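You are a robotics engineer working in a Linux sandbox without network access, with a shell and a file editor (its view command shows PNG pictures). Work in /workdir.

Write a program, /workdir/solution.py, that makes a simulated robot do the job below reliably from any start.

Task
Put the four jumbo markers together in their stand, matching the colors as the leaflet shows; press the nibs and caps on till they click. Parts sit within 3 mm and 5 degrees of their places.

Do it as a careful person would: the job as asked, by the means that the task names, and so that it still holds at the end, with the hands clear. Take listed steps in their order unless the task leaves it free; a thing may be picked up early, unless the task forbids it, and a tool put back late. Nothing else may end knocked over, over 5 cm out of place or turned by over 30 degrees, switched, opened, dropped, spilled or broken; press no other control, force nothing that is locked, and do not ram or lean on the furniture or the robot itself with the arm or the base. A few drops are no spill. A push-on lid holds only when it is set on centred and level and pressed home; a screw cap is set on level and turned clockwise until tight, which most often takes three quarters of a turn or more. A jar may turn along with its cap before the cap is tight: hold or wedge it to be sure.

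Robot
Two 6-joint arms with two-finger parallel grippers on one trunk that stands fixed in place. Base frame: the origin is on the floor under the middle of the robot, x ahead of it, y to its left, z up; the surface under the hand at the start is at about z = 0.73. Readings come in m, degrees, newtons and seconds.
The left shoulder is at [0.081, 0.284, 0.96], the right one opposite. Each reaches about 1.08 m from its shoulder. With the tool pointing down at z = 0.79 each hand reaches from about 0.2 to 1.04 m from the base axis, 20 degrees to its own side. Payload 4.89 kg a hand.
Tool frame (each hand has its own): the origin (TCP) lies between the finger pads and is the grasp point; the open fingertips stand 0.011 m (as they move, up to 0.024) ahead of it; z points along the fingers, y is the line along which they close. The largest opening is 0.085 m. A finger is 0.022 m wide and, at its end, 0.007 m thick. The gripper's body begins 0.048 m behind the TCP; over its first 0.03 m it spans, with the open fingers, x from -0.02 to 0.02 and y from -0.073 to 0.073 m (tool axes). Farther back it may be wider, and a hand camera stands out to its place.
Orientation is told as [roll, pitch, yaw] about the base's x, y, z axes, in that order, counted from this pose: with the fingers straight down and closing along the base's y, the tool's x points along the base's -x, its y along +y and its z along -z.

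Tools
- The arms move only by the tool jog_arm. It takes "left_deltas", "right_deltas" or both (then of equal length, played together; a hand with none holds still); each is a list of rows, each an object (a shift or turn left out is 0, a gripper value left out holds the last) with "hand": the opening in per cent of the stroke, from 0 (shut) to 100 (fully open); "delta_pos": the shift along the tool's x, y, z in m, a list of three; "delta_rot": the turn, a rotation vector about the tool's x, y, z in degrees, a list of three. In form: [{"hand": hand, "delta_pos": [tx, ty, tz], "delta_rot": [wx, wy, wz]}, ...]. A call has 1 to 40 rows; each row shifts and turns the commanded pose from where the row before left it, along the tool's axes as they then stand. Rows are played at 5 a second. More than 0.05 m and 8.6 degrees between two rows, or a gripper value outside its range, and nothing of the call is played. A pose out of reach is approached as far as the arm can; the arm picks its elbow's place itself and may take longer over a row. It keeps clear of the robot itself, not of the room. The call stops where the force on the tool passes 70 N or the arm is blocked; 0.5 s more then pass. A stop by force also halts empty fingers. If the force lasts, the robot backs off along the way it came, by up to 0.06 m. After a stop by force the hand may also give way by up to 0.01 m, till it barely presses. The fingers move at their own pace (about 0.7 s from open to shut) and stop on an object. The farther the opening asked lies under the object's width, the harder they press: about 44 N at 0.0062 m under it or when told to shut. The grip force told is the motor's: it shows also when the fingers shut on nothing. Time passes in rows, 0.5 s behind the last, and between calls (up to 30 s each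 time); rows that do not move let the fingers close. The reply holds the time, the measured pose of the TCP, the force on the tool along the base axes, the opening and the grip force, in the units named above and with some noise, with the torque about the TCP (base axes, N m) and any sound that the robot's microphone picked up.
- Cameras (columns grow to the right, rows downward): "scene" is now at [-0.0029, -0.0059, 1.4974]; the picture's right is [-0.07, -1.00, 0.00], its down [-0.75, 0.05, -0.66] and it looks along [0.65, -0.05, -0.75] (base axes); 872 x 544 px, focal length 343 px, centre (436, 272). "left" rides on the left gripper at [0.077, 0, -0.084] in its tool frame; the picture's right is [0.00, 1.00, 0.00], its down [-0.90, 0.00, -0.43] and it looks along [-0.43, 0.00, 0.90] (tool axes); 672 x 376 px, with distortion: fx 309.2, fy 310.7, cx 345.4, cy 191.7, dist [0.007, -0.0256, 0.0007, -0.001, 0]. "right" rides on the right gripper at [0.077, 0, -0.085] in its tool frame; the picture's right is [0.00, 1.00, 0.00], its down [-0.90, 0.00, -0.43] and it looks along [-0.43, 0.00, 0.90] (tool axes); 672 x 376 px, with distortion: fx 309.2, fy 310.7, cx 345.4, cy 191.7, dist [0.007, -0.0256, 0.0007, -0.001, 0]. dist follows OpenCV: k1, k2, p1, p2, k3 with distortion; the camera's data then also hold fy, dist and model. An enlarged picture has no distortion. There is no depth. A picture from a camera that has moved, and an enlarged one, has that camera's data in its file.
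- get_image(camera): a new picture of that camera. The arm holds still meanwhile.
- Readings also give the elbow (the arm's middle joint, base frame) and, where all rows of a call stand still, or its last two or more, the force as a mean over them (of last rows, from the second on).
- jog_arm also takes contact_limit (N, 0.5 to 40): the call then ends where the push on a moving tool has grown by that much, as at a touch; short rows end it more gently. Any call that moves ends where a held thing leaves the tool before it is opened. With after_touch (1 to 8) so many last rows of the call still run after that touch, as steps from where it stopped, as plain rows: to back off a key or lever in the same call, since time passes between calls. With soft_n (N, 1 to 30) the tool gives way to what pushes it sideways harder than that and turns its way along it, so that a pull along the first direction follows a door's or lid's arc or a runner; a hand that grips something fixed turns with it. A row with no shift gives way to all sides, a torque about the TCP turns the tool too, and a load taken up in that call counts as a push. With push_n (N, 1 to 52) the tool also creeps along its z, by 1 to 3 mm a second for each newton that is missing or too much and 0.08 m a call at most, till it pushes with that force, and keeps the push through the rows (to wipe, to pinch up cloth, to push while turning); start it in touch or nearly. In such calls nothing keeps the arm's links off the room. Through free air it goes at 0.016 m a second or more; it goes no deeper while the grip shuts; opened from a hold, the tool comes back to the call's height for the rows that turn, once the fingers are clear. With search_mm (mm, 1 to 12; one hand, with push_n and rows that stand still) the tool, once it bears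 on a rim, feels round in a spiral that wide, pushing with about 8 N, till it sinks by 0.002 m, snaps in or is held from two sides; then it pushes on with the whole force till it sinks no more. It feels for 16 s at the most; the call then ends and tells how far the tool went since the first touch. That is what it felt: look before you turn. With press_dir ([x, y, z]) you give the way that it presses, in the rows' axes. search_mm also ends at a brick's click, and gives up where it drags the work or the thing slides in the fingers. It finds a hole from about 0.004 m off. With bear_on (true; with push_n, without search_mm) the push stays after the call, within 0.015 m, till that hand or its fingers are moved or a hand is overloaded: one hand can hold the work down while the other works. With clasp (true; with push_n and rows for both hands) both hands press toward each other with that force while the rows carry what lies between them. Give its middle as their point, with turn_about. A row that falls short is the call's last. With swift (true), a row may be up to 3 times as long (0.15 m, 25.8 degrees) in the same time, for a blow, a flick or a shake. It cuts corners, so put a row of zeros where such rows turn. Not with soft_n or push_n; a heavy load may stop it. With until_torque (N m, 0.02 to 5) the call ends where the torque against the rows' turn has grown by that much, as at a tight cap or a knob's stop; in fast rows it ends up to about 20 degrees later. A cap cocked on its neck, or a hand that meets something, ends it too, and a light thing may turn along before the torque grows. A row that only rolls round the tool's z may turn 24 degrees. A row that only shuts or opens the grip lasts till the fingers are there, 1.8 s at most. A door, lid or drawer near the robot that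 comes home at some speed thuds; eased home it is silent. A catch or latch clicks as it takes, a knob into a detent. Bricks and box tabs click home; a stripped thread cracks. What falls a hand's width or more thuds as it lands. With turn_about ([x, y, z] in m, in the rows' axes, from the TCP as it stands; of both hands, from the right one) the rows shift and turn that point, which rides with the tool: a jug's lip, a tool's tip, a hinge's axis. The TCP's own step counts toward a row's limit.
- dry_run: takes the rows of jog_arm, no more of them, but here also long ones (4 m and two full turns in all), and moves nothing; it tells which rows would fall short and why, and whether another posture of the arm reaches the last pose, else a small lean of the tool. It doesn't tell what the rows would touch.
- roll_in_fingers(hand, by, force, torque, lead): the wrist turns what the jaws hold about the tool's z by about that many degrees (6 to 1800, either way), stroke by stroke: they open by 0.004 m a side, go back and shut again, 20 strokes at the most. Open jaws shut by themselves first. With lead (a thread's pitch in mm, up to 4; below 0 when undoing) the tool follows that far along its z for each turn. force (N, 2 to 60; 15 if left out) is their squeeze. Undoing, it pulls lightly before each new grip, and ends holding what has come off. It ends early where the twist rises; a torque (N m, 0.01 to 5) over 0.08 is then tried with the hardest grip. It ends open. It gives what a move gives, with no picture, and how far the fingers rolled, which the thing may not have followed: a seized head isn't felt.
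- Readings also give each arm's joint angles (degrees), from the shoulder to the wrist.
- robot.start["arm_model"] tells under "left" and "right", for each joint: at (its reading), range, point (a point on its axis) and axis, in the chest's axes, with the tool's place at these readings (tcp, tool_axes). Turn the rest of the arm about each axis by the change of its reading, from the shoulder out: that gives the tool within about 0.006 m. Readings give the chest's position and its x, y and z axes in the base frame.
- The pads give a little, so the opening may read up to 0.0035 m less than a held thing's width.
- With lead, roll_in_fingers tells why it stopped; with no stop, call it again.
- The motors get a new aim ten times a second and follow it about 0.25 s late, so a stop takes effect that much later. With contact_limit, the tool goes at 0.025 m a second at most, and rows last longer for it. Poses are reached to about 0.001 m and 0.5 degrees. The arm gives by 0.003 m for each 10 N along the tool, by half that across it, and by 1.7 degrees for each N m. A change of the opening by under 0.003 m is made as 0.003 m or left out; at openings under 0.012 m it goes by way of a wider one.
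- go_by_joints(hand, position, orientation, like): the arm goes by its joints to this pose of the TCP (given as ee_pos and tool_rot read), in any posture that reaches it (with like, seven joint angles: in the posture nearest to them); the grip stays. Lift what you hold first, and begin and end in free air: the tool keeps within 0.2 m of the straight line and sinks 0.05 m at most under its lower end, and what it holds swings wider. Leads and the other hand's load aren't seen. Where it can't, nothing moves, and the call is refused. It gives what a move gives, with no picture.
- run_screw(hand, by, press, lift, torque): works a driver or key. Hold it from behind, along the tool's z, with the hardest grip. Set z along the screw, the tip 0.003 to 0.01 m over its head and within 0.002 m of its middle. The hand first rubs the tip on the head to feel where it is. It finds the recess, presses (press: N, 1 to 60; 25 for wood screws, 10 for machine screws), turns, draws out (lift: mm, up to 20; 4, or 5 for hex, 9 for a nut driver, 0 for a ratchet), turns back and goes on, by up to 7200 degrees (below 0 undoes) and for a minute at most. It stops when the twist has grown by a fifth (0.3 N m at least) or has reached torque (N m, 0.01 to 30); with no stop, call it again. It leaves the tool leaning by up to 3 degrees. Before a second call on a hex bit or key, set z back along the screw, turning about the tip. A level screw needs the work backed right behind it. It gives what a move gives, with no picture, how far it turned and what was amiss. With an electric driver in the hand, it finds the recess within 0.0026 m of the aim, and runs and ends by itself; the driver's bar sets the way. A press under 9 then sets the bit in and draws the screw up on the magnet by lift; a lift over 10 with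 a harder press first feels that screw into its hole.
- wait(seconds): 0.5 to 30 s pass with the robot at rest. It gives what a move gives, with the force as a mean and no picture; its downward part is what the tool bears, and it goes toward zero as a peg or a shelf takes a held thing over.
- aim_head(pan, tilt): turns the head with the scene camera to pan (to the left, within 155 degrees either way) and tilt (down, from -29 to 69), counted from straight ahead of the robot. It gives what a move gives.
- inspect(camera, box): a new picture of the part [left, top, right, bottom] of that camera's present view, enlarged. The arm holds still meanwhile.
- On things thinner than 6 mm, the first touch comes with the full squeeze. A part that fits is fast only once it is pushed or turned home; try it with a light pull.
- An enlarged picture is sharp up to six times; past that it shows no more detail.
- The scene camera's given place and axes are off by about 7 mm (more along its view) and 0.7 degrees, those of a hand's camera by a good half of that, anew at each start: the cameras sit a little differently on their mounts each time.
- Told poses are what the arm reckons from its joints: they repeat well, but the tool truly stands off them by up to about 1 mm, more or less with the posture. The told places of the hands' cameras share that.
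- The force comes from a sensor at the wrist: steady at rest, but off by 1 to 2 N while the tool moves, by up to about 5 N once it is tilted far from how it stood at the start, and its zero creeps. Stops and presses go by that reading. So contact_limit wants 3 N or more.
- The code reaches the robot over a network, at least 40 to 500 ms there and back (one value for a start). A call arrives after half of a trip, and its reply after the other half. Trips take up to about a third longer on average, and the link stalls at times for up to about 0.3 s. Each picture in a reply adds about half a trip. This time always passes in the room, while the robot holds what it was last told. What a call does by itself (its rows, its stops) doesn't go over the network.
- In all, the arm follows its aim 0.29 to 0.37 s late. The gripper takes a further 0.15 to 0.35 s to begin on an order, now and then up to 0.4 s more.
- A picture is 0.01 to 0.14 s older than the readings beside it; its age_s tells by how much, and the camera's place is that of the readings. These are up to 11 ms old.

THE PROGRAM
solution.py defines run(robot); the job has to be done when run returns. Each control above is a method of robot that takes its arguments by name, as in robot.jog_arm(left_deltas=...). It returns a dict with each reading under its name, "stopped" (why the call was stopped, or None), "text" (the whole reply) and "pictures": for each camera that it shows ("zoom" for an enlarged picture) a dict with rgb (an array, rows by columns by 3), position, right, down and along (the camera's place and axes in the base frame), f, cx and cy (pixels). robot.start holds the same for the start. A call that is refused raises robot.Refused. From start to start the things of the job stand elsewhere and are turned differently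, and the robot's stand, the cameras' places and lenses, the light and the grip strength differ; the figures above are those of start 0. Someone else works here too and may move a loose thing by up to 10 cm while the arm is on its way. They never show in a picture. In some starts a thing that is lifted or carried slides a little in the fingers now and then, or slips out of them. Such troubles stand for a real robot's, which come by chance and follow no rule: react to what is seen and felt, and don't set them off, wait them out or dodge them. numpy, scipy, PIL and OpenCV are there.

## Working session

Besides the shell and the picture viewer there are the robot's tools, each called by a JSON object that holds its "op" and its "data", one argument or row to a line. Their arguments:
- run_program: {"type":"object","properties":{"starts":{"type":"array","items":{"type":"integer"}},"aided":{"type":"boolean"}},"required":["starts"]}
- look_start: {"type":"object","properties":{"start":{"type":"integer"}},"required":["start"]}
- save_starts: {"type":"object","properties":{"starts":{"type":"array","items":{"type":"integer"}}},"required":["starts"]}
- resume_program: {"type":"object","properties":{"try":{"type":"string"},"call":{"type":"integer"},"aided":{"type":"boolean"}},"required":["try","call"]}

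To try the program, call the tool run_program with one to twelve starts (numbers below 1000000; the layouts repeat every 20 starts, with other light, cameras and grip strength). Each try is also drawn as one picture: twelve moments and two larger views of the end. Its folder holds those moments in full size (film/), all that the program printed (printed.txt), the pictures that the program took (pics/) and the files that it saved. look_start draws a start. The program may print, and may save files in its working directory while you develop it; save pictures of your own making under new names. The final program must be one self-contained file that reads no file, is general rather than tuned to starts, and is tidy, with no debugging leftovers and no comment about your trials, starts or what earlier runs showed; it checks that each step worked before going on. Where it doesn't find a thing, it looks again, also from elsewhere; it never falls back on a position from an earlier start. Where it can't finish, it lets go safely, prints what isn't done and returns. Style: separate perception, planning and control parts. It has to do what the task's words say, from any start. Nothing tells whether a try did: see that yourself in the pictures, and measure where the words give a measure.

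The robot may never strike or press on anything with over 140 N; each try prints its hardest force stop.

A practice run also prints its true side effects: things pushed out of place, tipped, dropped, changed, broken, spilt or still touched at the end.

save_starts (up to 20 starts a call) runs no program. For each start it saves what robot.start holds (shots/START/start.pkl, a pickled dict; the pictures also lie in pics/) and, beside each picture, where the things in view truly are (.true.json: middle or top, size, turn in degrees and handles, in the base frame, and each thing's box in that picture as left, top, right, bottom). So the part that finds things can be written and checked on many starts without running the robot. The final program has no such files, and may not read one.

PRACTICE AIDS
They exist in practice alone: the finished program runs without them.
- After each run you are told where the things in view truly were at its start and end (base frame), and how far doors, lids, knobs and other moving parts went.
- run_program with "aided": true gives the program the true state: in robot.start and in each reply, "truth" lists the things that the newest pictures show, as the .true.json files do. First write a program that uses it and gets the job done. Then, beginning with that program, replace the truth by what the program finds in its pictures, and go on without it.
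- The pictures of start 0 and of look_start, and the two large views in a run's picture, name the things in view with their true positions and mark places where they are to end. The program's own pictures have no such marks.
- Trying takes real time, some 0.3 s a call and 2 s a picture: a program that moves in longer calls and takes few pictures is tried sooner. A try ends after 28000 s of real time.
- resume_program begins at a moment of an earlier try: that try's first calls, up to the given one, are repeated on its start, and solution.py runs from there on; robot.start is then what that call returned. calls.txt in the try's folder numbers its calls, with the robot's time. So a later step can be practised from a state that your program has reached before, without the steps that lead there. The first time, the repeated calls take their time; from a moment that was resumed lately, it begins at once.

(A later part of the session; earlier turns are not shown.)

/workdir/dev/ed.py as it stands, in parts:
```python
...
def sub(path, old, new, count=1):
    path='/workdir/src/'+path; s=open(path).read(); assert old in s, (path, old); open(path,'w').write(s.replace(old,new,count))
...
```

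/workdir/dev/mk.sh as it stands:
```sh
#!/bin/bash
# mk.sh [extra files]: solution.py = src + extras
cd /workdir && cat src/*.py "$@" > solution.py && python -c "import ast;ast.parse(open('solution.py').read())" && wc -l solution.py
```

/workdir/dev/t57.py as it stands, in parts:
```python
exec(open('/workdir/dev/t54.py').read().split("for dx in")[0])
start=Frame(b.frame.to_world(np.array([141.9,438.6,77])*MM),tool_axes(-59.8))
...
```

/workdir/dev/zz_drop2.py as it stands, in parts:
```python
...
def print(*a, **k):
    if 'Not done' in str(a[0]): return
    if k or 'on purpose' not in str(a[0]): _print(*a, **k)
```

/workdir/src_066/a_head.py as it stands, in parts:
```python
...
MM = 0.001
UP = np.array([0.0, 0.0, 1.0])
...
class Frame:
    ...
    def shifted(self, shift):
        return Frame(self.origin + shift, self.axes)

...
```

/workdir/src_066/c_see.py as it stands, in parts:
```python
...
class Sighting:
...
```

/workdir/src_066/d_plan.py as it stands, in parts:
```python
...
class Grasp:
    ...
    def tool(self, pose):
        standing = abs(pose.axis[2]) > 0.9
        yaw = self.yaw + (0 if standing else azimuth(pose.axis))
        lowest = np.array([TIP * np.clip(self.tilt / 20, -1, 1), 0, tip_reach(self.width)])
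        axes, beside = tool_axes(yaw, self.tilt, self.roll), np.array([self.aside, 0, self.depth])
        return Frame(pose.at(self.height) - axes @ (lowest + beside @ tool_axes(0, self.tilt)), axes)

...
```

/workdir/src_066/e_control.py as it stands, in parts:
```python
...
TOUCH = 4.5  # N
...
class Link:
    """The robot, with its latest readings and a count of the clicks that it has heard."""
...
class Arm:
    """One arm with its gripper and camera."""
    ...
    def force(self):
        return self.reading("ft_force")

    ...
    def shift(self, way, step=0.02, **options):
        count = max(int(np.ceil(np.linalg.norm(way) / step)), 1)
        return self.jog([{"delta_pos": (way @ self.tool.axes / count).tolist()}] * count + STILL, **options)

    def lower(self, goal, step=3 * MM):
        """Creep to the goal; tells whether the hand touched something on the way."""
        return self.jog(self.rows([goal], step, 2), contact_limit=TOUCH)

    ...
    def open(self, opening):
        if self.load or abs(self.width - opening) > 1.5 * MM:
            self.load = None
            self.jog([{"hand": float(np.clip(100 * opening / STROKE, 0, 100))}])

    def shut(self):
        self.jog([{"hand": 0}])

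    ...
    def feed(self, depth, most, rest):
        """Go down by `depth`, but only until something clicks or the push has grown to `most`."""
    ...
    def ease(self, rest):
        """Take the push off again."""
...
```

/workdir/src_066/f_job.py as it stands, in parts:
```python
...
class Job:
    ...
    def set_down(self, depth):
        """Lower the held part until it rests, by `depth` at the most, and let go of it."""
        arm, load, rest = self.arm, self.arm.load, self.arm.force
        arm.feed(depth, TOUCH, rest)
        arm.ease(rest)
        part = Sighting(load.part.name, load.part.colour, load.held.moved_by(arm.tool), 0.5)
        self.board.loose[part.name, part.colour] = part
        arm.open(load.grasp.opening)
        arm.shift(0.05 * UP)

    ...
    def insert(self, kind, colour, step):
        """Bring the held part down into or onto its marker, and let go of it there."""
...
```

{"op": "resume_program", "data": {
  "try": "067_start639",
  "call": 586,
  "aided": true
}}

```text
start 639: the program ran to its end; ended at 860 s after 24 calls; force stops 3, the hardest at 70 N; side effects: jm cap yellow is still touched; picture: runs/068_start639/film.png
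truly, at the start (base frame, m): pink jumbo barrel middle [0.535, 0.228, 0.789], turned -90.0 degrees; pink ink core middle [0.535, -0.374, 0.791], turned -90.0 degrees; yellow jumbo barrel middle [0.535, 0.116, 0.789], turned -90.0 degrees; yellow ink core middle [0.535, -0.206, 0.791], turned -90.0 degrees; green jumbo barrel middle [0.535, 0.284, 0.789], turned -90.0 degrees; green ink core middle [0.535, -0.318, 0.791], turned -90.0 degrees; blue jumbo barrel middle [0.535, 0.172, 0.789], turned -90.0 degrees; blue ink core middle [0.535, -0.262, 0.791], turned -90.0 degrees; pink jumbo nib middle [0.483, 0.295, 0.757], turned 166.0 degrees; pink jumbo cap middle [0.346, -0.101, 0.757], turned 59.0 degrees; yellow jumbo nib middle [0.352, -0.022, 0.757], turned 65.0 degrees; yellow jumbo cap middle [0.339, -0.262, 0.757], turned -110.0 degrees; green jumbo nib middle [0.377, 0.36, 0.74], turned 87.0 degrees; green jumbo cap middle [0.462, -0.306, 0.757], turned -85.0 degrees; blue jumbo nib middle [0.339, 0.318, 0.757], turned 84.0 degrees; blue jumbo cap middle [0.417, -0.351, 0.757], turned -3.0 degrees
truly, at the end (base frame, m): pink jumbo barrel middle [0.465, 0.04, 0.794], turned -90.0 degrees; yellow jumbo barrel middle [0.465, -0.016, 0.794], turned -90.0 degrees; green jumbo barrel middle [0.464, -0.072, 0.794], turned -91.0 degrees; blue jumbo barrel middle [0.464, -0.128, 0.794], turned -91.0 degrees; pink jumbo nib middle [0.465, 0.04, 0.854], turned -170.0 degrees; pink jumbo cap middle [0.465, 0.04, 0.871], turned -170.0 degrees; yellow jumbo nib middle [0.465, -0.016, 0.854], turned -168.0 degrees; yellow jumbo cap middle [0.341, -0.265, 0.766], turned 93.0 degrees; green jumbo nib middle [0.464, -0.072, 0.854], turned 179.0 degrees; blue jumbo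 nib middle [0.464, -0.128, 0.854], turned -168.0 degrees; blue jumbo cap middle [0.417, -0.349, 0.757], turned 87.0 degrees; jumbo marker board middle [0.44, -0.045, 0.751], turned -90.0 degrees; beech marker stand middle [0.465, -0.045, 0.762], turned -90.0 degrees; jumbo marker leaflet middle [0.733, -0.059, 0.863], turned -85.0 degrees
much as was asked; the commanded pose now ']
[4.3, 7.0, 0.0, 152.6, 160.2, 90.1, 3.8] [0.111, -0.4088, 1.3821]
down0 [ 339.9 -265.   772.3] [0.5 0.5 0. ] F [ 0.5  0.6 -1.2] T [-0.07  0.11 -0.03] w 19.1 | ['[ 342. -265.  757.] t89'] ['stops so far: 1, the hardest at 70 N', 'stopped in row 3 (right hand): the force on the tool passed its limit at 70 N (the readings are from after the']
down1 [ 340.4 -264.9  772.2] [0.5 0.7 0. ] F [-0.8  0.5  5.3] T [-0.06  0.09  0.  ] w 19.1 | ['[ 342. -265.  757.] t89'] ['stops so far: 1, the hardest at 70 N']
down2 [ 340.2 -264.8  771.7] [ 0.5  0.5 -0.1] F [0.2 0.7 0. ] T [-0.06  0.03  0.01] w 19.1 | ['[ 342. -265.  757.] t90'] ['stops so far: 1, the hardest at 70 N']
down3 [ 340.8 -264.8  772.5] [0.5 0.7 0. ] F [2.4 1.1 2.2] T [-0.13  0.19 -0.02] w 19.1 | ['[ 342. -265.  757.] t89'] ['stops so far: 2, the hardest at 70 N', 'stopped in row 3 (right hand): the force on the tool passed its limit at 70 N (the readings are from after the']
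[4.3, 7.3, 0.0, 152.6, 160.5, 90.0, 3.7] [0.113, -0.4089, 1.3823]
up [ 340.2 -265.   782.3] [0.5 0.7 0. ] F [0.2 1.  0. ] T [-0.12  0.   -0.01] w 19.1 | ['[ 341. -265.  768.] t89'] ['stops so far: 2, the hardest at 70 N']
touch [ 339.9 -264.9  771.3] [0.5 0.6 0. ] F [ 0.4  0.7 -0.6] T [-0.07  0.04  0.  ] w 19.1 | ['[ 341. -265.  757.] t89'] ['stops so far: 2, the hardest at 70 N', 'stopped in row 8 (right hand): the force on the tool changed by as much as was asked; the commanded pose now l']
more [ 340.4 -264.6  772.7] [0.5 0.6 0. ] F [2.9 0.8 2.4] T [-0.07  0.23  0.  ] w 19.1 | ['[ 341. -265.  757.] t90'] ['stops so far: 3, the hardest at 70 N', 'stopped in row 3 (right hand): the force on the tool passed its limit at 70 N (the readings are from after the']
up [ 340.1 -265.   780.7] [0.5 0.6 0. ] F [-0.1  0.8 -0.3] T [-0.09 -0.03 -0.02] w 19.1 | ['[ 341. -265.  766.] t89'] ['stops so far: 3, the hardest at 70 N']
touch [ 340.2 -264.9  771.4] [0.5 0.6 0. ] F [0.7 0.9 0. ] T [-0.12  0.08 -0.03] w 19.1 | ['[ 341. -265.  757.] t89'] ['stops so far: 3, the hardest at 70 N', 'stopped in row 7 (right hand): the force on the tool changed by as much as was asked; the commanded pose now l']
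more [ 340.2 -264.9  771.3] [0.5 0.6 0. ] F [0.  0.4 2.9] T [-0.08  0.1  -0.05] w 19.1 | ['[ 341. -265.  757.] t89'] ['stops so far: 3, the hardest at 70 N']
up [ 339.9 -265.   779.8] [0.5 0.6 0. ] F [0.6 0.9 0.2] T [-0.12  0.07 -0.01] w 19.1 | ['[ 341. -265.  766.] t89'] ['stops so far: 3, the hardest at 70 N']
```

```bash
cd /workdir && ls runs/068_start639/pics | head -12 | tr '\n' ' '; ls runs/068_start639/film | tr '\n' ' '; grep -n "def tip_reach" -A8 src/*.py; grep -n "class Grasp" -A48 src/d_plan.py; grep -n "def lay_downs" -A32 src/d_plan.py; grep -n "LEVEL" src/a_head.py
```

```text
641_right.json 641_right.png 642_scene.json 642_scene.png 644_right.json 644_right.png 646_right.json 646_right.png 648_right.json 648_right.png 650_right.json 650_right.png 00_0s.png 01_38s.png 02_77s.png 03_100s.png 04_141s.png 05_204s.png 06_287s.png 07_398s.png 08_551s.png 09_646s.png 10_757s.png 11_860s.png src/d_plan.py:162:def tip_reach(opening):
src/d_plan.py-163-    """How far the fingertips stand ahead of the TCP: they swing forward as they close."""
src/d_plan.py-164-    return np.sqrt(0.0575 ** 2 - (opening / 2 - 0.0057) ** 2) - 0.033
src/d_plan.py-165-
src/d_plan.py-166-
src/d_plan.py-167-def finger_points(opening):
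src/d_plan.py-168-    """Points on the surface of each finger, in the tool's frame."""
src/d_plan.py-169-    outline = [(0, 0), (0, 3.7), (0, 7.5), (5, 0), (5, 11), (10, 0), (10, 13.5), (16, 0), (16, 14), (23, 0),
src/d_plan.py-170-               (23, 15), (30, 0), (30, 15.5), (37, 0), (37, 17)]  # mm back from the tip and out from the pad
261:class Grasp:
262-    """A way to take a part, told relative to the part so that it can follow a better measurement."""
263-    kind: Kind
264-    width: float  # of the part between the pads
265-    play: float  # how much wider the fingers open
266-    height: float  # of the point on the part's axis that the pads take
267-    depth: float  # how far below that point they reach
268-    yaw: float  # from the part's own azimuth; for a standing part, from the base's x
269-    tilt: float = 0.0
270-    roll: float = 0.0
271-    aside: float = 0.0  # level, across the line along which the fingers close
272-
273-    @property
274-    def opening(self):
275-        return self.width + self.play
276-
277-    def tool(self, pose):
278-        standing = abs(pose.axis[2]) > 0.9
279-        yaw = self.yaw + (0 if standing else azimuth(pose.axis))
280-        lowest = np.array([TIP * np.clip(self.tilt / 20, -1, 1), 0, tip_reach(self.width)])
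281-        axes, beside = tool_axes(yaw, self.tilt, self.roll), np.array([self.aside, 0, self.depth])
282-        return Frame(pose.at(self.height) - axes @ (lowest + beside @ tool_axes(0, self.tilt)), axes)
283-
284-    def ready(self, pose):
285-        """Where the hand waits above the part."""
286-        above = max(pose.foot[2], pose.at(self.kind.length)[2]) - pose.at(self.height)[2]
287-        return self.tool(pose).shifted(UP * max(0.045, above + 0.03))
288-
289-    def held(self, pose, tool):
290-        """The part's pose in the tool's frame, once the pads have centred it."""
291-        pose = pose.moved_by(tool.inverse())
292-        axis = unit(pose.axis * ((0, 1, 0) if abs(pose.axis[1]) > 0.7 else (1, 0, 1)))
293-        return Pose(pose.at(self.height) * (1, 0, 1) - self.height * axis, axis)
294-
295-    def bite(self, pose):
296-        """How long a piece of the part's widest section lies well within the pads; a poor bite squeezes it out."""
297-        x, _, z = self.tool(pose).to_local(pose.at(np.arange(*self.kind.widest, MM)[:, None])).T
298-        rim = self.width / 10
299-        return np.sum((np.abs(x) < TIP - rim) & (z < tip_reach(self.width) - rim)) * MM
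300-
301-    def is_free(self, hand, pose, obstacles):
302-        tool, spheres = self.tool(pose), hand_spheres(self.opening)
303-        return all(clearance(hand, tool.shifted(UP * rise), spheres, obstacles) > GRASP_ROOM
304-                   for rise in (0, 0.005, 0.012, 0.02, 0.03, 0.045))
305-
306-
307-def direct_grasps(kind, pose, board):
308-    """Grasps from which the part can be set upright on its marker, the best first."""
309-    def height(hold):  # a steep hold takes a sleeve higher up, to keep the fingertips above its foot
362:def lay_downs(hand, grasp, held, board):
363-    """Tool frames that lay a held part on a free spot of the mat, where it can be taken anew."""
364-    kind, obstacles, spheres = grasp.kind, Obstacles(board), hand_spheres(grasp.opening)
365-    for y, way in itertools.product((0.22, 0.15, 0.29, 0.08, 0.0), (0, -45, 45, -90, 90)):
366-        axis = heading(board.yaw + way)
367-        middle = board.frame.to_world([-0.125, y * HANDS[hand], MAT_LEVEL + kind.radius])
368-        pose = Pose(middle - axis * kind.length / 2, axis)
369-        spine = pose.at(np.linspace(0, kind.length, 8)[:, None]) + 0.012 * UP
370-        if obstacles.clearance(spine, np.zeros(8)) < kind.radius + 0.011:
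371-            continue
372-        if not direct_grasps(kind, pose, board)[0].is_free(hand, pose, obstacles):
373-            continue
374-        for rise, yaw in itertools.product((0, 3 * MM, 6 * MM), (0, 180)):
375-            tool = tool_for(held, pose, azimuth(axis) + yaw).shifted(UP * rise)
376-            if angle_between(tool.axes[:, 2], -UP) < 62 and clearance(hand, tool, spheres, obstacles) > 0:
377-                yield tool
378-                break
379-
380-
381-def pick_plans(part, board, strict=True):
382-    """(hand, grasp, whether it leads straight to the marker) for a loose part, the best first."""
383-    kind, obstacles = KINDS[part.name], Obstacles(board, [(part.name, part.colour)], strict)
384-    for direct, grasps in ((True, direct_grasps), (False, other_grasps)):
385-        for hand, grasp in itertools.product(board.hands_for(part.pose.at(kind.grip)), grasps(kind, part.pose, board)):
386-            firm = direct or grasp.bite(part.pose) > (GOOD_BITE if strict else LEAST_BITE)
387-            if firm and grasp.is_free(hand, part.pose, obstacles):
388-                held = grasp.held(part.pose, grasp.tool(part.pose))
389-                onward = (seating_yaws(hand, kind, held, part.colour, board) if direct
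390-                          else lay_downs(hand, grasp, held, board))
391-                if next(onward, None) is not None:
392-                    yield hand, grasp, direct
393-
394-
77:TABLE_LEVEL, MAT_LEVEL, RACK_LEVEL = -0.047, -0.030, -0.006
78:TABLE = (-2.0, 2.0, -2.0, 2.0, TABLE_LEVEL)  # x from, x to, y from, y to, top
79:MAT = (-0.185, 0.135, -0.370, 0.370, MAT_LEVEL)
82:STOPS = [(-0.033, 0.033, 0.096, 0.120, MAT_LEVEL + 0.011), (-0.033, 0.033, -0.120, -0.096, MAT_LEVEL + 0.011)]
83:RACKS = [(0.052, 0.088, 0.140, 0.350, RACK_LEVEL), (0.052, 0.088, -0.350, -0.140, RACK_LEVEL)]
```

View /workdir/runs/068_start639/film.png

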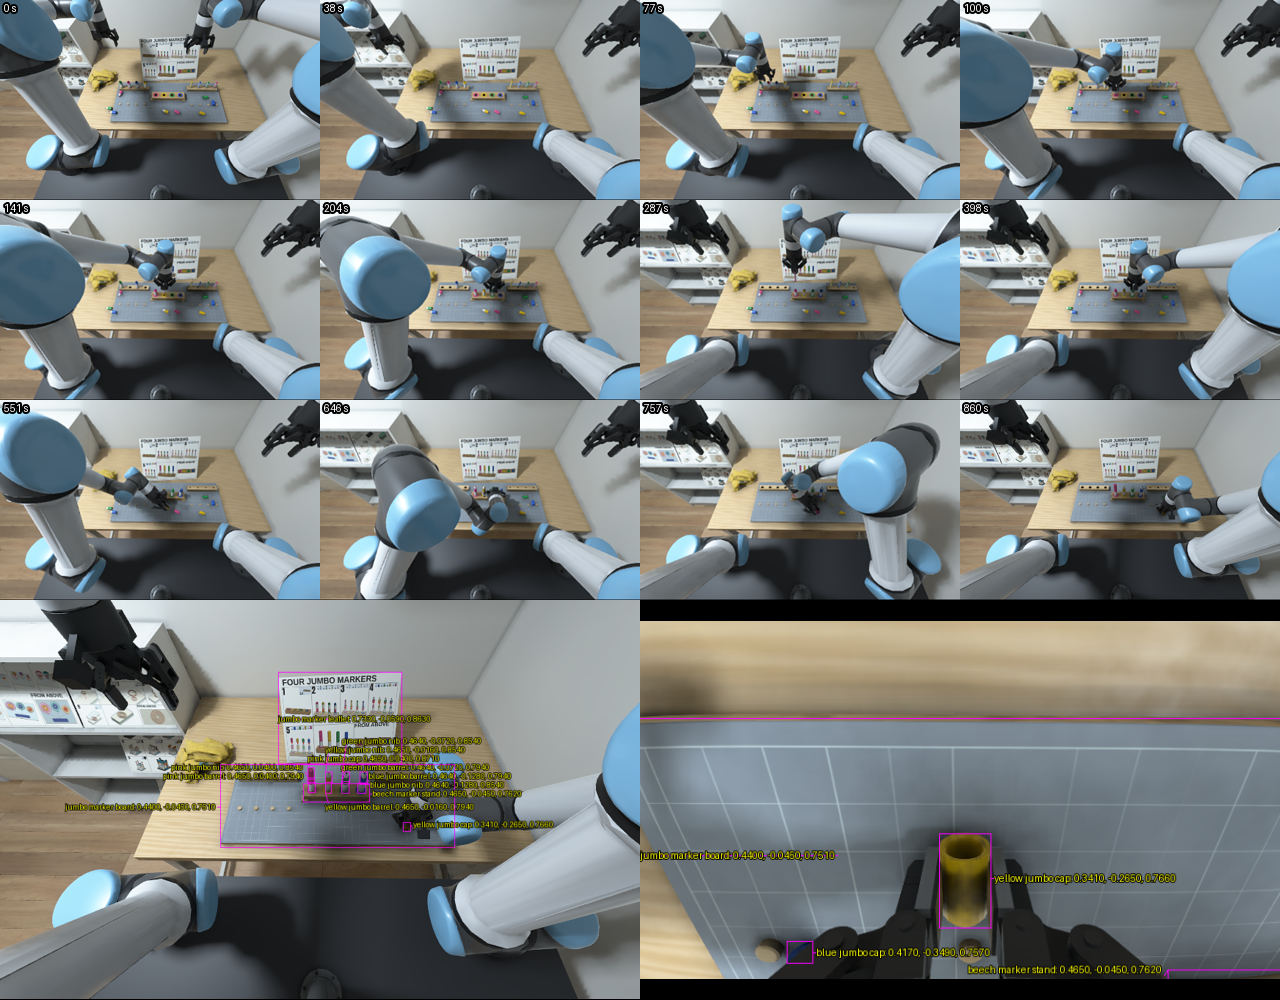

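```bash
cd /workdir && sed -n 72,95p src/a_head.py; grep -n -i "peg\|stud" src/*.py; python dev/mont.py /tmp/m.png 2 1 runs/068_start639/pics/641_right.png runs/068_start639/pics/650_right.png >/dev/null 2>&1; python - <<'EOF'
import cv2, glob
fs = sorted(glob.glob('/workdir/runs/068_start639/pics/*_right.png'))
print([f[-13:] for f in fs])
import numpy as np
a = cv2.imread('/workdir/runs/068_start639/pics/641_right.png'); b = cv2.imread('/workdir/runs/068_start639/pics/650_right.png'); c = cv2.imread('/workdir/runs/068_start639/pics/642_scene.png')
cv2.imwrite('/tmp/m.png', np.vstack([np.hstack([a, b])]))
EOF
```

```text
NECK, NECK_RADIUS = (0.024, 0.030), 0.0075  # the nib's white neck above its sleeve
RING_RADIUS, RING_HEIGHT, HOLE_RADIUS, PITCH = 0.018, 0.0006, 0.0105, 0.056
RING = [(True, [(RING_HEIGHT / MM, RING_RADIUS / MM)])]

# The board that carries the stand, measured from the middle of the stand's top.
TABLE_LEVEL, MAT_LEVEL, RACK_LEVEL = -0.047, -0.030, -0.006
TABLE = (-2.0, 2.0, -2.0, 2.0, TABLE_LEVEL)  # x from, x to, y from, y to, top
MAT = (-0.185, 0.135, -0.370, 0.370, MAT_LEVEL)
MAT_COLOUR = np.array([0.92, 1.0, 1.025])  # its bluish grey, as red to green to blue
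STAND = (-0.026, 0.026, -0.112, 0.112, 0.0)
STOPS = [(-0.033, 0.033, 0.096, 0.120, MAT_LEVEL + 0.011), (-0.033, 0.033, -0.120, -0.096, MAT_LEVEL + 0.011)]
RACKS = [(0.052, 0.088, 0.140, 0.350, RACK_LEVEL), (0.052, 0.088, -0.350, -0.140, RACK_LEVEL)]
ROW = [side * (0.161 + k * PITCH) for side in (1, -1) for k in range(4)]
RACK_X, PEG_X, PEG_RADIUS, PEG_HEIGHT = 0.070, -0.060, 0.007, 0.005
LEAFLET_WIDTH, LEAFLET_LEAN = 0.42, 30  # the leaflet is a tent card behind the board
TABLE_HINT = 0.73  # about where the table is, until the hands' cameras have measured it


def unit(v):
    return v / np.linalg.norm(v, axis=-1, keepdims=True)


def turn(axis, degrees):
    return Rotation.from_euler(axis, degrees, degrees=True).as_matrix()
src/a_head.py:85:RACK_X, PEG_X, PEG_RADIUS, PEG_HEIGHT = 0.070, -0.060, 0.007, 0.005
src/d_plan.py:126:        peg = [(True, [(0, PEG_RADIUS / MM), (PEG_HEIGHT / MM, PEG_RADIUS / MM)])]
src/d_plan.py:127:        solids = [(peg, Pose(board.frame.to_world([PEG_X, y, MAT_LEVEL]), UP)) for y in ROW]
['641_right.png', '644_right.png', '646_right.png', '648_right.png', '650_right.png', '652_right.png', '654_right.png', '656_right.png', '658_right.png', '660_right.png', '662_right.png', '664_right.png']
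```

View /tmp/m.png

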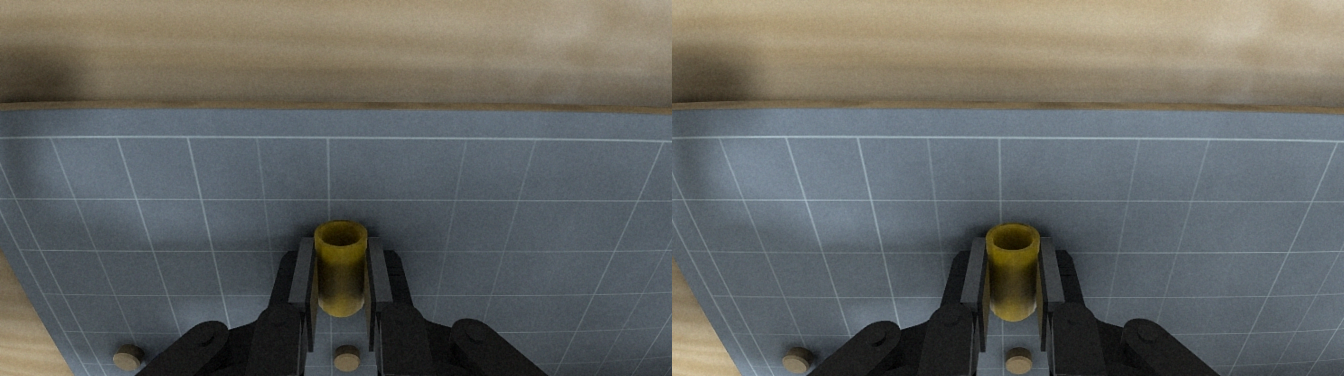

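```bash
cd /workdir && grep -n "def other_grasps" -A26 src/d_plan.py; grep -n "^GRASP_ROOM\|^PLAYS\|^TIP" src/*.py; cat > dev/zz_probe639.py <<'EOF'


def run(robot):
    np.set_printoptions(precision=1, suppress=True, linewidth=200)
    link = Link.__new__(Link); link.robot, link.readings, link.clicks = robot, robot.start, 0
    arm = Arm.__new__(Arm); arm.link, arm.hand, arm.load, arm.offset = link, "right", None, np.zeros(3)
    def state():
        s = link.readings["stopped"] or ""
        return "%.1f/%.0f%s" % (arm.tool.origin[2] * 1000, arm.force[2], "!70" if "passed" in s else "t" if s else "")
    def trial(tag, step, more, n=3):
        out = []
        for k in range(n):
            arm.shift(6 * MM * UP)
            arm.shift(-12 * MM * UP, step, contact_limit=TOUCH); out.append(state())
            for _ in range(more):
                arm.shift(-1.4 * MM * UP, contact_limit=40); out.append(state())
            out.append("|")
        print(tag, *out)
    trial("held 2mm", 2 * MM, 0, 6)
    trial("held 1mm", 1 * MM, 0, 6)
    trial("held more", 2 * MM, 2)
    # elsewhere
    arm.shift(0.02 * UP); arm.shift(np.array([0.03, 0.09, 0])); arm.shift(-0.02 * UP, 2 * MM, contact_limit=TOUCH)
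    trial("elsewhere more", 2 * MM, 2)
    arm.shift(0.02 * UP); arm.shift(-np.array([0.03, 0.09, 0])); arm.shift(-0.02 * UP, 2 * MM, contact_limit=TOUCH)
    # tips alone
    arm.open(0.026); trial("tips alone", 2 * MM, 2)
    # cap lower in the fingers
    arm.shift(4 * MM * UP); arm.shut(); trial("cap alone", 2 * MM, 2)
EOF
dev/mk.sh dev/zz_probe639.py
```

```text
320:def other_grasps(kind, pose, board):
321-    """Grasps that only serve to lay the part down where there is more room, the best first."""
322-    width, depth = 2 * kind.radius, kind.radius - 2 * MM
323-    if abs(pose.axis[2]) > 0.9:
324-        return [Grasp(kind, width, play, kind.length / 2, 0.008, board.yaw + yaw, tilt)
325-                for play in PLAYS for tilt in (-55, 35) for yaw in range(-120, 121, 30)]
326-    heights = np.interp((0.5, 0.25, 0.75, 0, 1), (0, 1), kind.widest)
327-    sides = [Grasp(kind, width, play, height, depth - abs(roll) / 57 * (width + play + 0.012) / 2, yaw, tilt, roll)
328-             for rolls in ((0,), (7, -7), (13, -13)) for height in heights for play in PLAYS
329-             for tilt in (0, -25, 25, -45) for roll in rolls for yaw in (0, 180)]
330-    ends = [Grasp(kind, kind.length, play, kind.length / 2, depth, yaw, tilt, aside=aside * MM)
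331-            for tilt in (0, -12, 12, -25, 25, -45) for play in PLAYS for yaw in (90, -90)
332-            for aside in np.array([0, 4, -4]) + np.clip(0.45 * tilt, -9, 9)
333-            if kind.length + play < STROKE]
334-    return sides + ends
335-
336-
337-def overhang(kind, held):
338-    """How far the pads reach past the foot of a part held so, where they would pinch what it goes onto."""
339-    depths = np.arange(0, 0.02, MM / 2)
340-    x, _, z = held.at(-depths[:, None]).T
341-    return depths[(np.abs(x) < TIP) & (z < tip_reach(2 * kind.radius))].max(initial=0)
342-
343-
344-def tool_for(held, goal, yaw):
345-    """The tool frame that brings a part held so (in the tool's frame) to the goal pose."""
346-    in_hand = np.degrees(np.arctan2(-held.axis[0], -held.axis[2]))
src/d_plan.py:11:PLAYS = (14 * MM, 9 * MM, 5.5 * MM)  # how much wider than a part the fingers open, the roomiest first
2032 solution.py
```

{"op": "resume_program", "data": {
  "try": "067_start639",
  "call": 586,
  "aided": true
}}

```text
start 639: the program ran to its end; ended at 965 s after 81 calls; force stops 5, the hardest at 70 N; side effects: jm cap yellow is still touched; picture: runs/069_start639/film.png
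truly, at the start (base frame, m): pink jumbo barrel middle [0.535, 0.228, 0.789], turned -90.0 degrees; pink ink core middle [0.535, -0.374, 0.791], turned -90.0 degrees; yellow jumbo barrel middle [0.535, 0.116, 0.789], turned -90.0 degrees; yellow ink core middle [0.535, -0.206, 0.791], turned -90.0 degrees; green jumbo barrel middle [0.535, 0.284, 0.789], turned -90.0 degrees; green ink core middle [0.535, -0.318, 0.791], turned -90.0 degrees; blue jumbo barrel middle [0.535, 0.172, 0.789], turned -90.0 degrees; blue ink core middle [0.535, -0.262, 0.791], turned -90.0 degrees; pink jumbo nib middle [0.483, 0.295, 0.757], turned 166.0 degrees; pink jumbo cap middle [0.346, -0.101, 0.757], turned 59.0 degrees; yellow jumbo nib middle [0.352, -0.022, 0.757], turned 65.0 degrees; yellow jumbo cap middle [0.339, -0.262, 0.757], turned -110.0 degrees; green jumbo nib middle [0.377, 0.36, 0.74], turned 87.0 degrees; green jumbo cap middle [0.462, -0.306, 0.757], turned -85.0 degrees; blue jumbo nib middle [0.339, 0.318, 0.757], turned 84.0 degrees; blue jumbo cap middle [0.417, -0.351, 0.757], turned -3.0 degrees
truly, at the end (base frame, m): pink jumbo barrel middle [0.465, 0.04, 0.794], turned -90.0 degrees; yellow jumbo barrel middle [0.465, -0.016, 0.794], turned -90.0 degrees; green jumbo barrel middle [0.464, -0.072, 0.794], turned -91.0 degrees; blue jumbo barrel middle [0.464, -0.128, 0.794], turned -91.0 degrees; pink jumbo nib middle [0.465, 0.04, 0.854], turned -170.0 degrees; pink jumbo cap middle [0.465, 0.04, 0.871], turned -170.0 degrees; yellow jumbo nib middle [0.465, -0.016, 0.854], turned -168.0 degrees; yellow jumbo cap middle [0.345, -0.264, 0.758], turned 93.0 degrees; green jumbo nib middle [0.464, -0.072, 0.854], turned 179.0 degrees; green jumbo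 cap middle [0.464, -0.306, 0.757], turned 2.0 degrees; blue jumbo nib middle [0.464, -0.128, 0.854], turned -168.0 degrees; blue jumbo cap middle [0.417, -0.349, 0.757], turned 87.0 degrees; jumbo marker board middle [0.44, -0.045, 0.751], turned -90.0 degrees; beech marker stand middle [0.465, -0.045, 0.762], turned -90.0 degrees; jumbo marker leaflet middle [0.733, -0.059, 0.863], turned -85.0 degrees
held 2mm 773.2/0t | 772.7/0!70 | 772.3/-0t | 772.5/0t | 772.4/-0t | 772.3/0t |
held 1mm 772.0/-0t | 771.8/12t | 771.4/8t | 771.4/0t | 772.3/1t | 771.4/1t |
held more 771.8/0t 771.3/0!70 771.2/4 | 771.9/2t 771.4/0!70 771.3/4 | 771.2/0t 771.1/4 771.0/11 |
elsewhere more 771.3/1t 771.3/3 771.3/9 | 771.3/1t 771.3/3 771.3/9 | 771.2/1t 771.2/4 771.2/10 |
tips alone 771.0/1t 771.0/4 771.0/11 | 770.8/1t 770.7/3 770.7/10 | 770.7/1t 770.7/3 770.7/10 |
cap alone 771.7/1t 771.5/5 771.5/10 | 771.6/0t 771.4/0 771.7/-1!70 | 772.8/4t 772.0/2 771.7/-0!70 |
```

```bash
cd /workdir && python - <<'EOF'
import sys; sys.path.insert(0, '/workdir/dev')
from ed import *
sub('f_job.py', """        arm.feed(depth, TOUCH, rest)
        arm.ease(rest)
        part = Sighting(""", """        bottom = arm.tool.shifted(-depth * UP)
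        arm.lower(bottom, MM)
        left = arm.tool.origin[2] - bottom.origin[2]
        if left > 4 * MM:  # it may have touched with one end only
            arm.feed(left, TOUCH, rest)
        arm.ease(rest)
        part = Sighting(""")
EOF
grep -n "^def line" -A16 src/d_plan.py; dev/mk.sh dev/z_debug.py
```

```text
219:def line(hand, start, goal, step, swing):
220-    """Frames from just after start to goal; a wide turn goes the way round that the wrist allows."""
221-    first, last = (np.array([*tool.origin, *tool_angles(tool.axes)]) for tool in (start, goal))
222-    change = last - first
223-    joints = arm_posture(hand, goal)[0] - arm_posture(hand, start)[0] if abs(wrap(change[3])) > 10 else 0.0
224-    change[3] = joints + wrap(change[3] - joints)
225-    count = int(np.ceil(max(np.linalg.norm(change[:3]) / step, np.linalg.norm(change[3:]) / swing, 1)))
226-    return [Frame(x[:3], tool_axes(*x[3:])) for x in np.linspace(first, first + change, count + 1)[1:]]
227-
228-
229-def is_clear(hand, start, corners, spheres, obstacles):
230-    """Whether the way through these corners keeps its distance, as far as its two ends allow."""
231-    tight = [clearance(hand, tool, spheres, obstacles) for tool in (start, corners[-1])]
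232-    for a, b in zip([start] + corners, corners):
233-        for tool in line(hand, a, b, 0.015, 6):
234-            allowed = [gap + 0.15 * np.linalg.norm(tool.origin - end.origin)
235-                       for gap, end in zip(tight, (start, corners[-1]))]
2121 solution.py
```

{"op": "run_program", "data": {
  "starts": [639,704],
  "aided": true
}}

```text
start 639: the program ran to its end; ended at 1036 s after 720 calls; force stops 0; side effects: none; picture: runs/070_start639/film.png
truly, at the start (base frame, m): pink jumbo barrel middle [0.535, 0.228, 0.789], turned -90.0 degrees; pink ink core middle [0.535, -0.374, 0.791], turned -90.0 degrees; yellow jumbo barrel middle [0.535, 0.116, 0.789], turned -90.0 degrees; yellow ink core middle [0.535, -0.206, 0.791], turned -90.0 degrees; green jumbo barrel middle [0.535, 0.284, 0.789], turned -90.0 degrees; green ink core middle [0.535, -0.318, 0.791], turned -90.0 degrees; blue jumbo barrel middle [0.535, 0.172, 0.789], turned -90.0 degrees; blue ink core middle [0.535, -0.262, 0.791], turned -90.0 degrees; pink jumbo nib middle [0.483, 0.295, 0.757], turned 166.0 degrees; pink jumbo cap middle [0.346, -0.101, 0.757], turned 59.0 degrees; yellow jumbo nib middle [0.352, -0.022, 0.757], turned 65.0 degrees; yellow jumbo cap middle [0.339, -0.262, 0.757], turned -110.0 degrees; green jumbo nib middle [0.377, 0.36, 0.74], turned 87.0 degrees; green jumbo cap middle [0.462, -0.306, 0.757], turned -85.0 degrees; blue jumbo nib middle [0.339, 0.318, 0.757], turned 84.0 degrees; blue jumbo cap middle [0.417, -0.351, 0.757], turned -3.0 degrees
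truly, at the end (base frame, m): pink jumbo barrel middle [0.464, 0.04, 0.794], turned -90.0 degrees; yellow jumbo barrel middle [0.464, -0.017, 0.794], turned -90.0 degrees; green jumbo barrel middle [0.465, -0.072, 0.794], turned -92.0 degrees; blue jumbo barrel middle [0.464, -0.128, 0.794], turned -91.0 degrees; pink jumbo nib middle [0.464, 0.04, 0.854], turned -170.0 degrees; pink jumbo cap middle [0.464, 0.04, 0.871], turned -170.0 degrees; yellow jumbo nib middle [0.464, -0.017, 0.854], turned -169.0 degrees; yellow jumbo cap middle [0.464, -0.017, 0.871], turned 179.0 degrees; green jumbo nib middle [0.465, -0.072, 0.854], turned -180.0 degrees; green jumbo cap middle [0.465, -0.072, 0.871], turned 168.0 degrees; blue jumbo nib middle [0.464, -0.128, 0.854], turned -169.0 degrees; blue jumbo cap middle [0.464, -0.128, 0.871], turned 167.0 degrees
All four markers are put together.

start 704: the program ran to its end; ended at 1249 s after 728 calls; force stops 0; side effects: none; picture: runs/070_start704/film.png
truly, at the start (base frame, m): pink jumbo barrel middle [0.685, 0.228, 0.789], turned -90.0 degrees; pink ink core middle [0.685, -0.374, 0.791], turned -90.0 degrees; yellow jumbo barrel middle [0.685, 0.116, 0.789], turned -90.0 degrees; yellow ink core middle [0.685, -0.206, 0.791], turned -90.0 degrees; green jumbo barrel middle [0.685, 0.284, 0.789], turned -90.0 degrees; green ink core middle [0.685, -0.318, 0.791], turned -90.0 degrees; blue jumbo barrel middle [0.685, 0.172, 0.789], turned -90.0 degrees; blue ink core middle [0.685, -0.262, 0.791], turned -90.0 degrees; pink jumbo nib middle [0.605, 0.227, 0.757], turned -84.0 degrees; pink jumbo cap middle [0.502, -0.106, 0.757], turned -3.0 degrees; yellow jumbo nib middle [0.48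, -0.013, 0.757], turned 114.0 degrees; yellow jumbo cap middle [0.527, -0.465, 0.74], turned 88.0 degrees; green jumbo nib middle [0.489, 0.146, 0.757], turned -175.0 degrees; green jumbo cap middle [0.555, -0.455, 0.74], turned 5.0 degrees; blue jumbo nib middle [0.56, 0.148, 0.757], turned 154.0 degrees; blue jumbo cap middle [0.625, -0.377, 0.757], turned 108.0 degrees
truly, at the end (base frame, m): pink jumbo barrel middle [0.614, 0.04, 0.794], turned -89.0 degrees; yellow jumbo barrel middle [0.614, -0.017, 0.794], turned -91.0 degrees; green jumbo barrel middle [0.614, -0.073, 0.794], turned -89.0 degrees; blue jumbo barrel middle [0.614, -0.13, 0.794], turned -90.0 degrees; pink jumbo nib middle [0.614, 0.04, 0.854], turned 172.0 degrees; pink jumbo cap middle [0.614, 0.04, 0.871], turned 164.0 degrees; yellow jumbo nib middle [0.614, -0.017, 0.854], turned -169.0 degrees; yellow jumbo cap middle [0.614, -0.017, 0.871], turned -71.0 degrees; green jumbo nib middle [0.614, -0.073, 0.854], turned -171.0 degrees; green jumbo cap middle [0.614, -0.073, 0.871], turned -157.0 degrees; blue jumbo nib middle [0.614, -0.13, 0.854], turned -171.0 degrees; blue jumbo cap middle [0.614, -0.13, 0.871], turned -168.0 degrees
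All four markers are put together.
```

```bash
cd /workdir; for t in 070_start639 070_start704; do echo $t; grep -B5 "laid down" runs/$t/log.txt | grep -v "seen\|orient" | cut -c1-150 | head -24; done; dev/mk.sh; python dev/lint.py; md5sum solution.py; rm -rf src_066 final_066.py; cp -r src src_071; grep -c "truth\|pickle\|open(" solution.py; grep -n "truth\|pickle\|[^.]open(" solution.py
```

```text
070_start639
 810.2 #569   pick right w 20 play 14 h 16 yaw 0 tilt 0 roll 0
 810.2 #570   refine 570 [-118.5 -202.1  -19.4] az -111 lean 89.9 moved [-0.2 -0.1  0.2] 1.00 err [-0.7  0.8  0. ] tilt 90
 821.0 #576   picked w 19.6 g 36
 837.1 #582      r [-125.9 -220.    -2.1] [ 0.  -0.1  0. ] F [0.4 0.6 0.1] w 19.1 ['contac'] stopped in row 36 (right hand): touch by as mu []
 837.1 #582    ease [ 0.1  1.  -0.1]
 840.2 #584   laid down
070_start704
 888.2 #526   pick right w 20 play 14 h 16 yaw 0 tilt 0 roll 0
 888.2 #527   refine 527 [-130.   -57.2  -19.8] az -4 lean 90.0 moved [0.2 0.1 0.2] 0.98 err [-0.1 -0.5 -0.8] tilt 89
 900.9 #533   picked w 19.2 g 50
 916.2 #539      r [-126.5 -220.6   -3. ] [ 0.4  0.1 -0.2] F [ 0.2 -0.1  0.4] w 19.2 ['contac'] stopped in row 36 (right hand): touch by as mu []
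 916.2 #539    ease [ 0.   0.3 -0.1]
 919.8 #541   laid down
2007 solution.py
0 long
a70402fbbd2e87bf759c7b3ffcc40a0d  solution.py
8
1446:    def open(self, opening):
```

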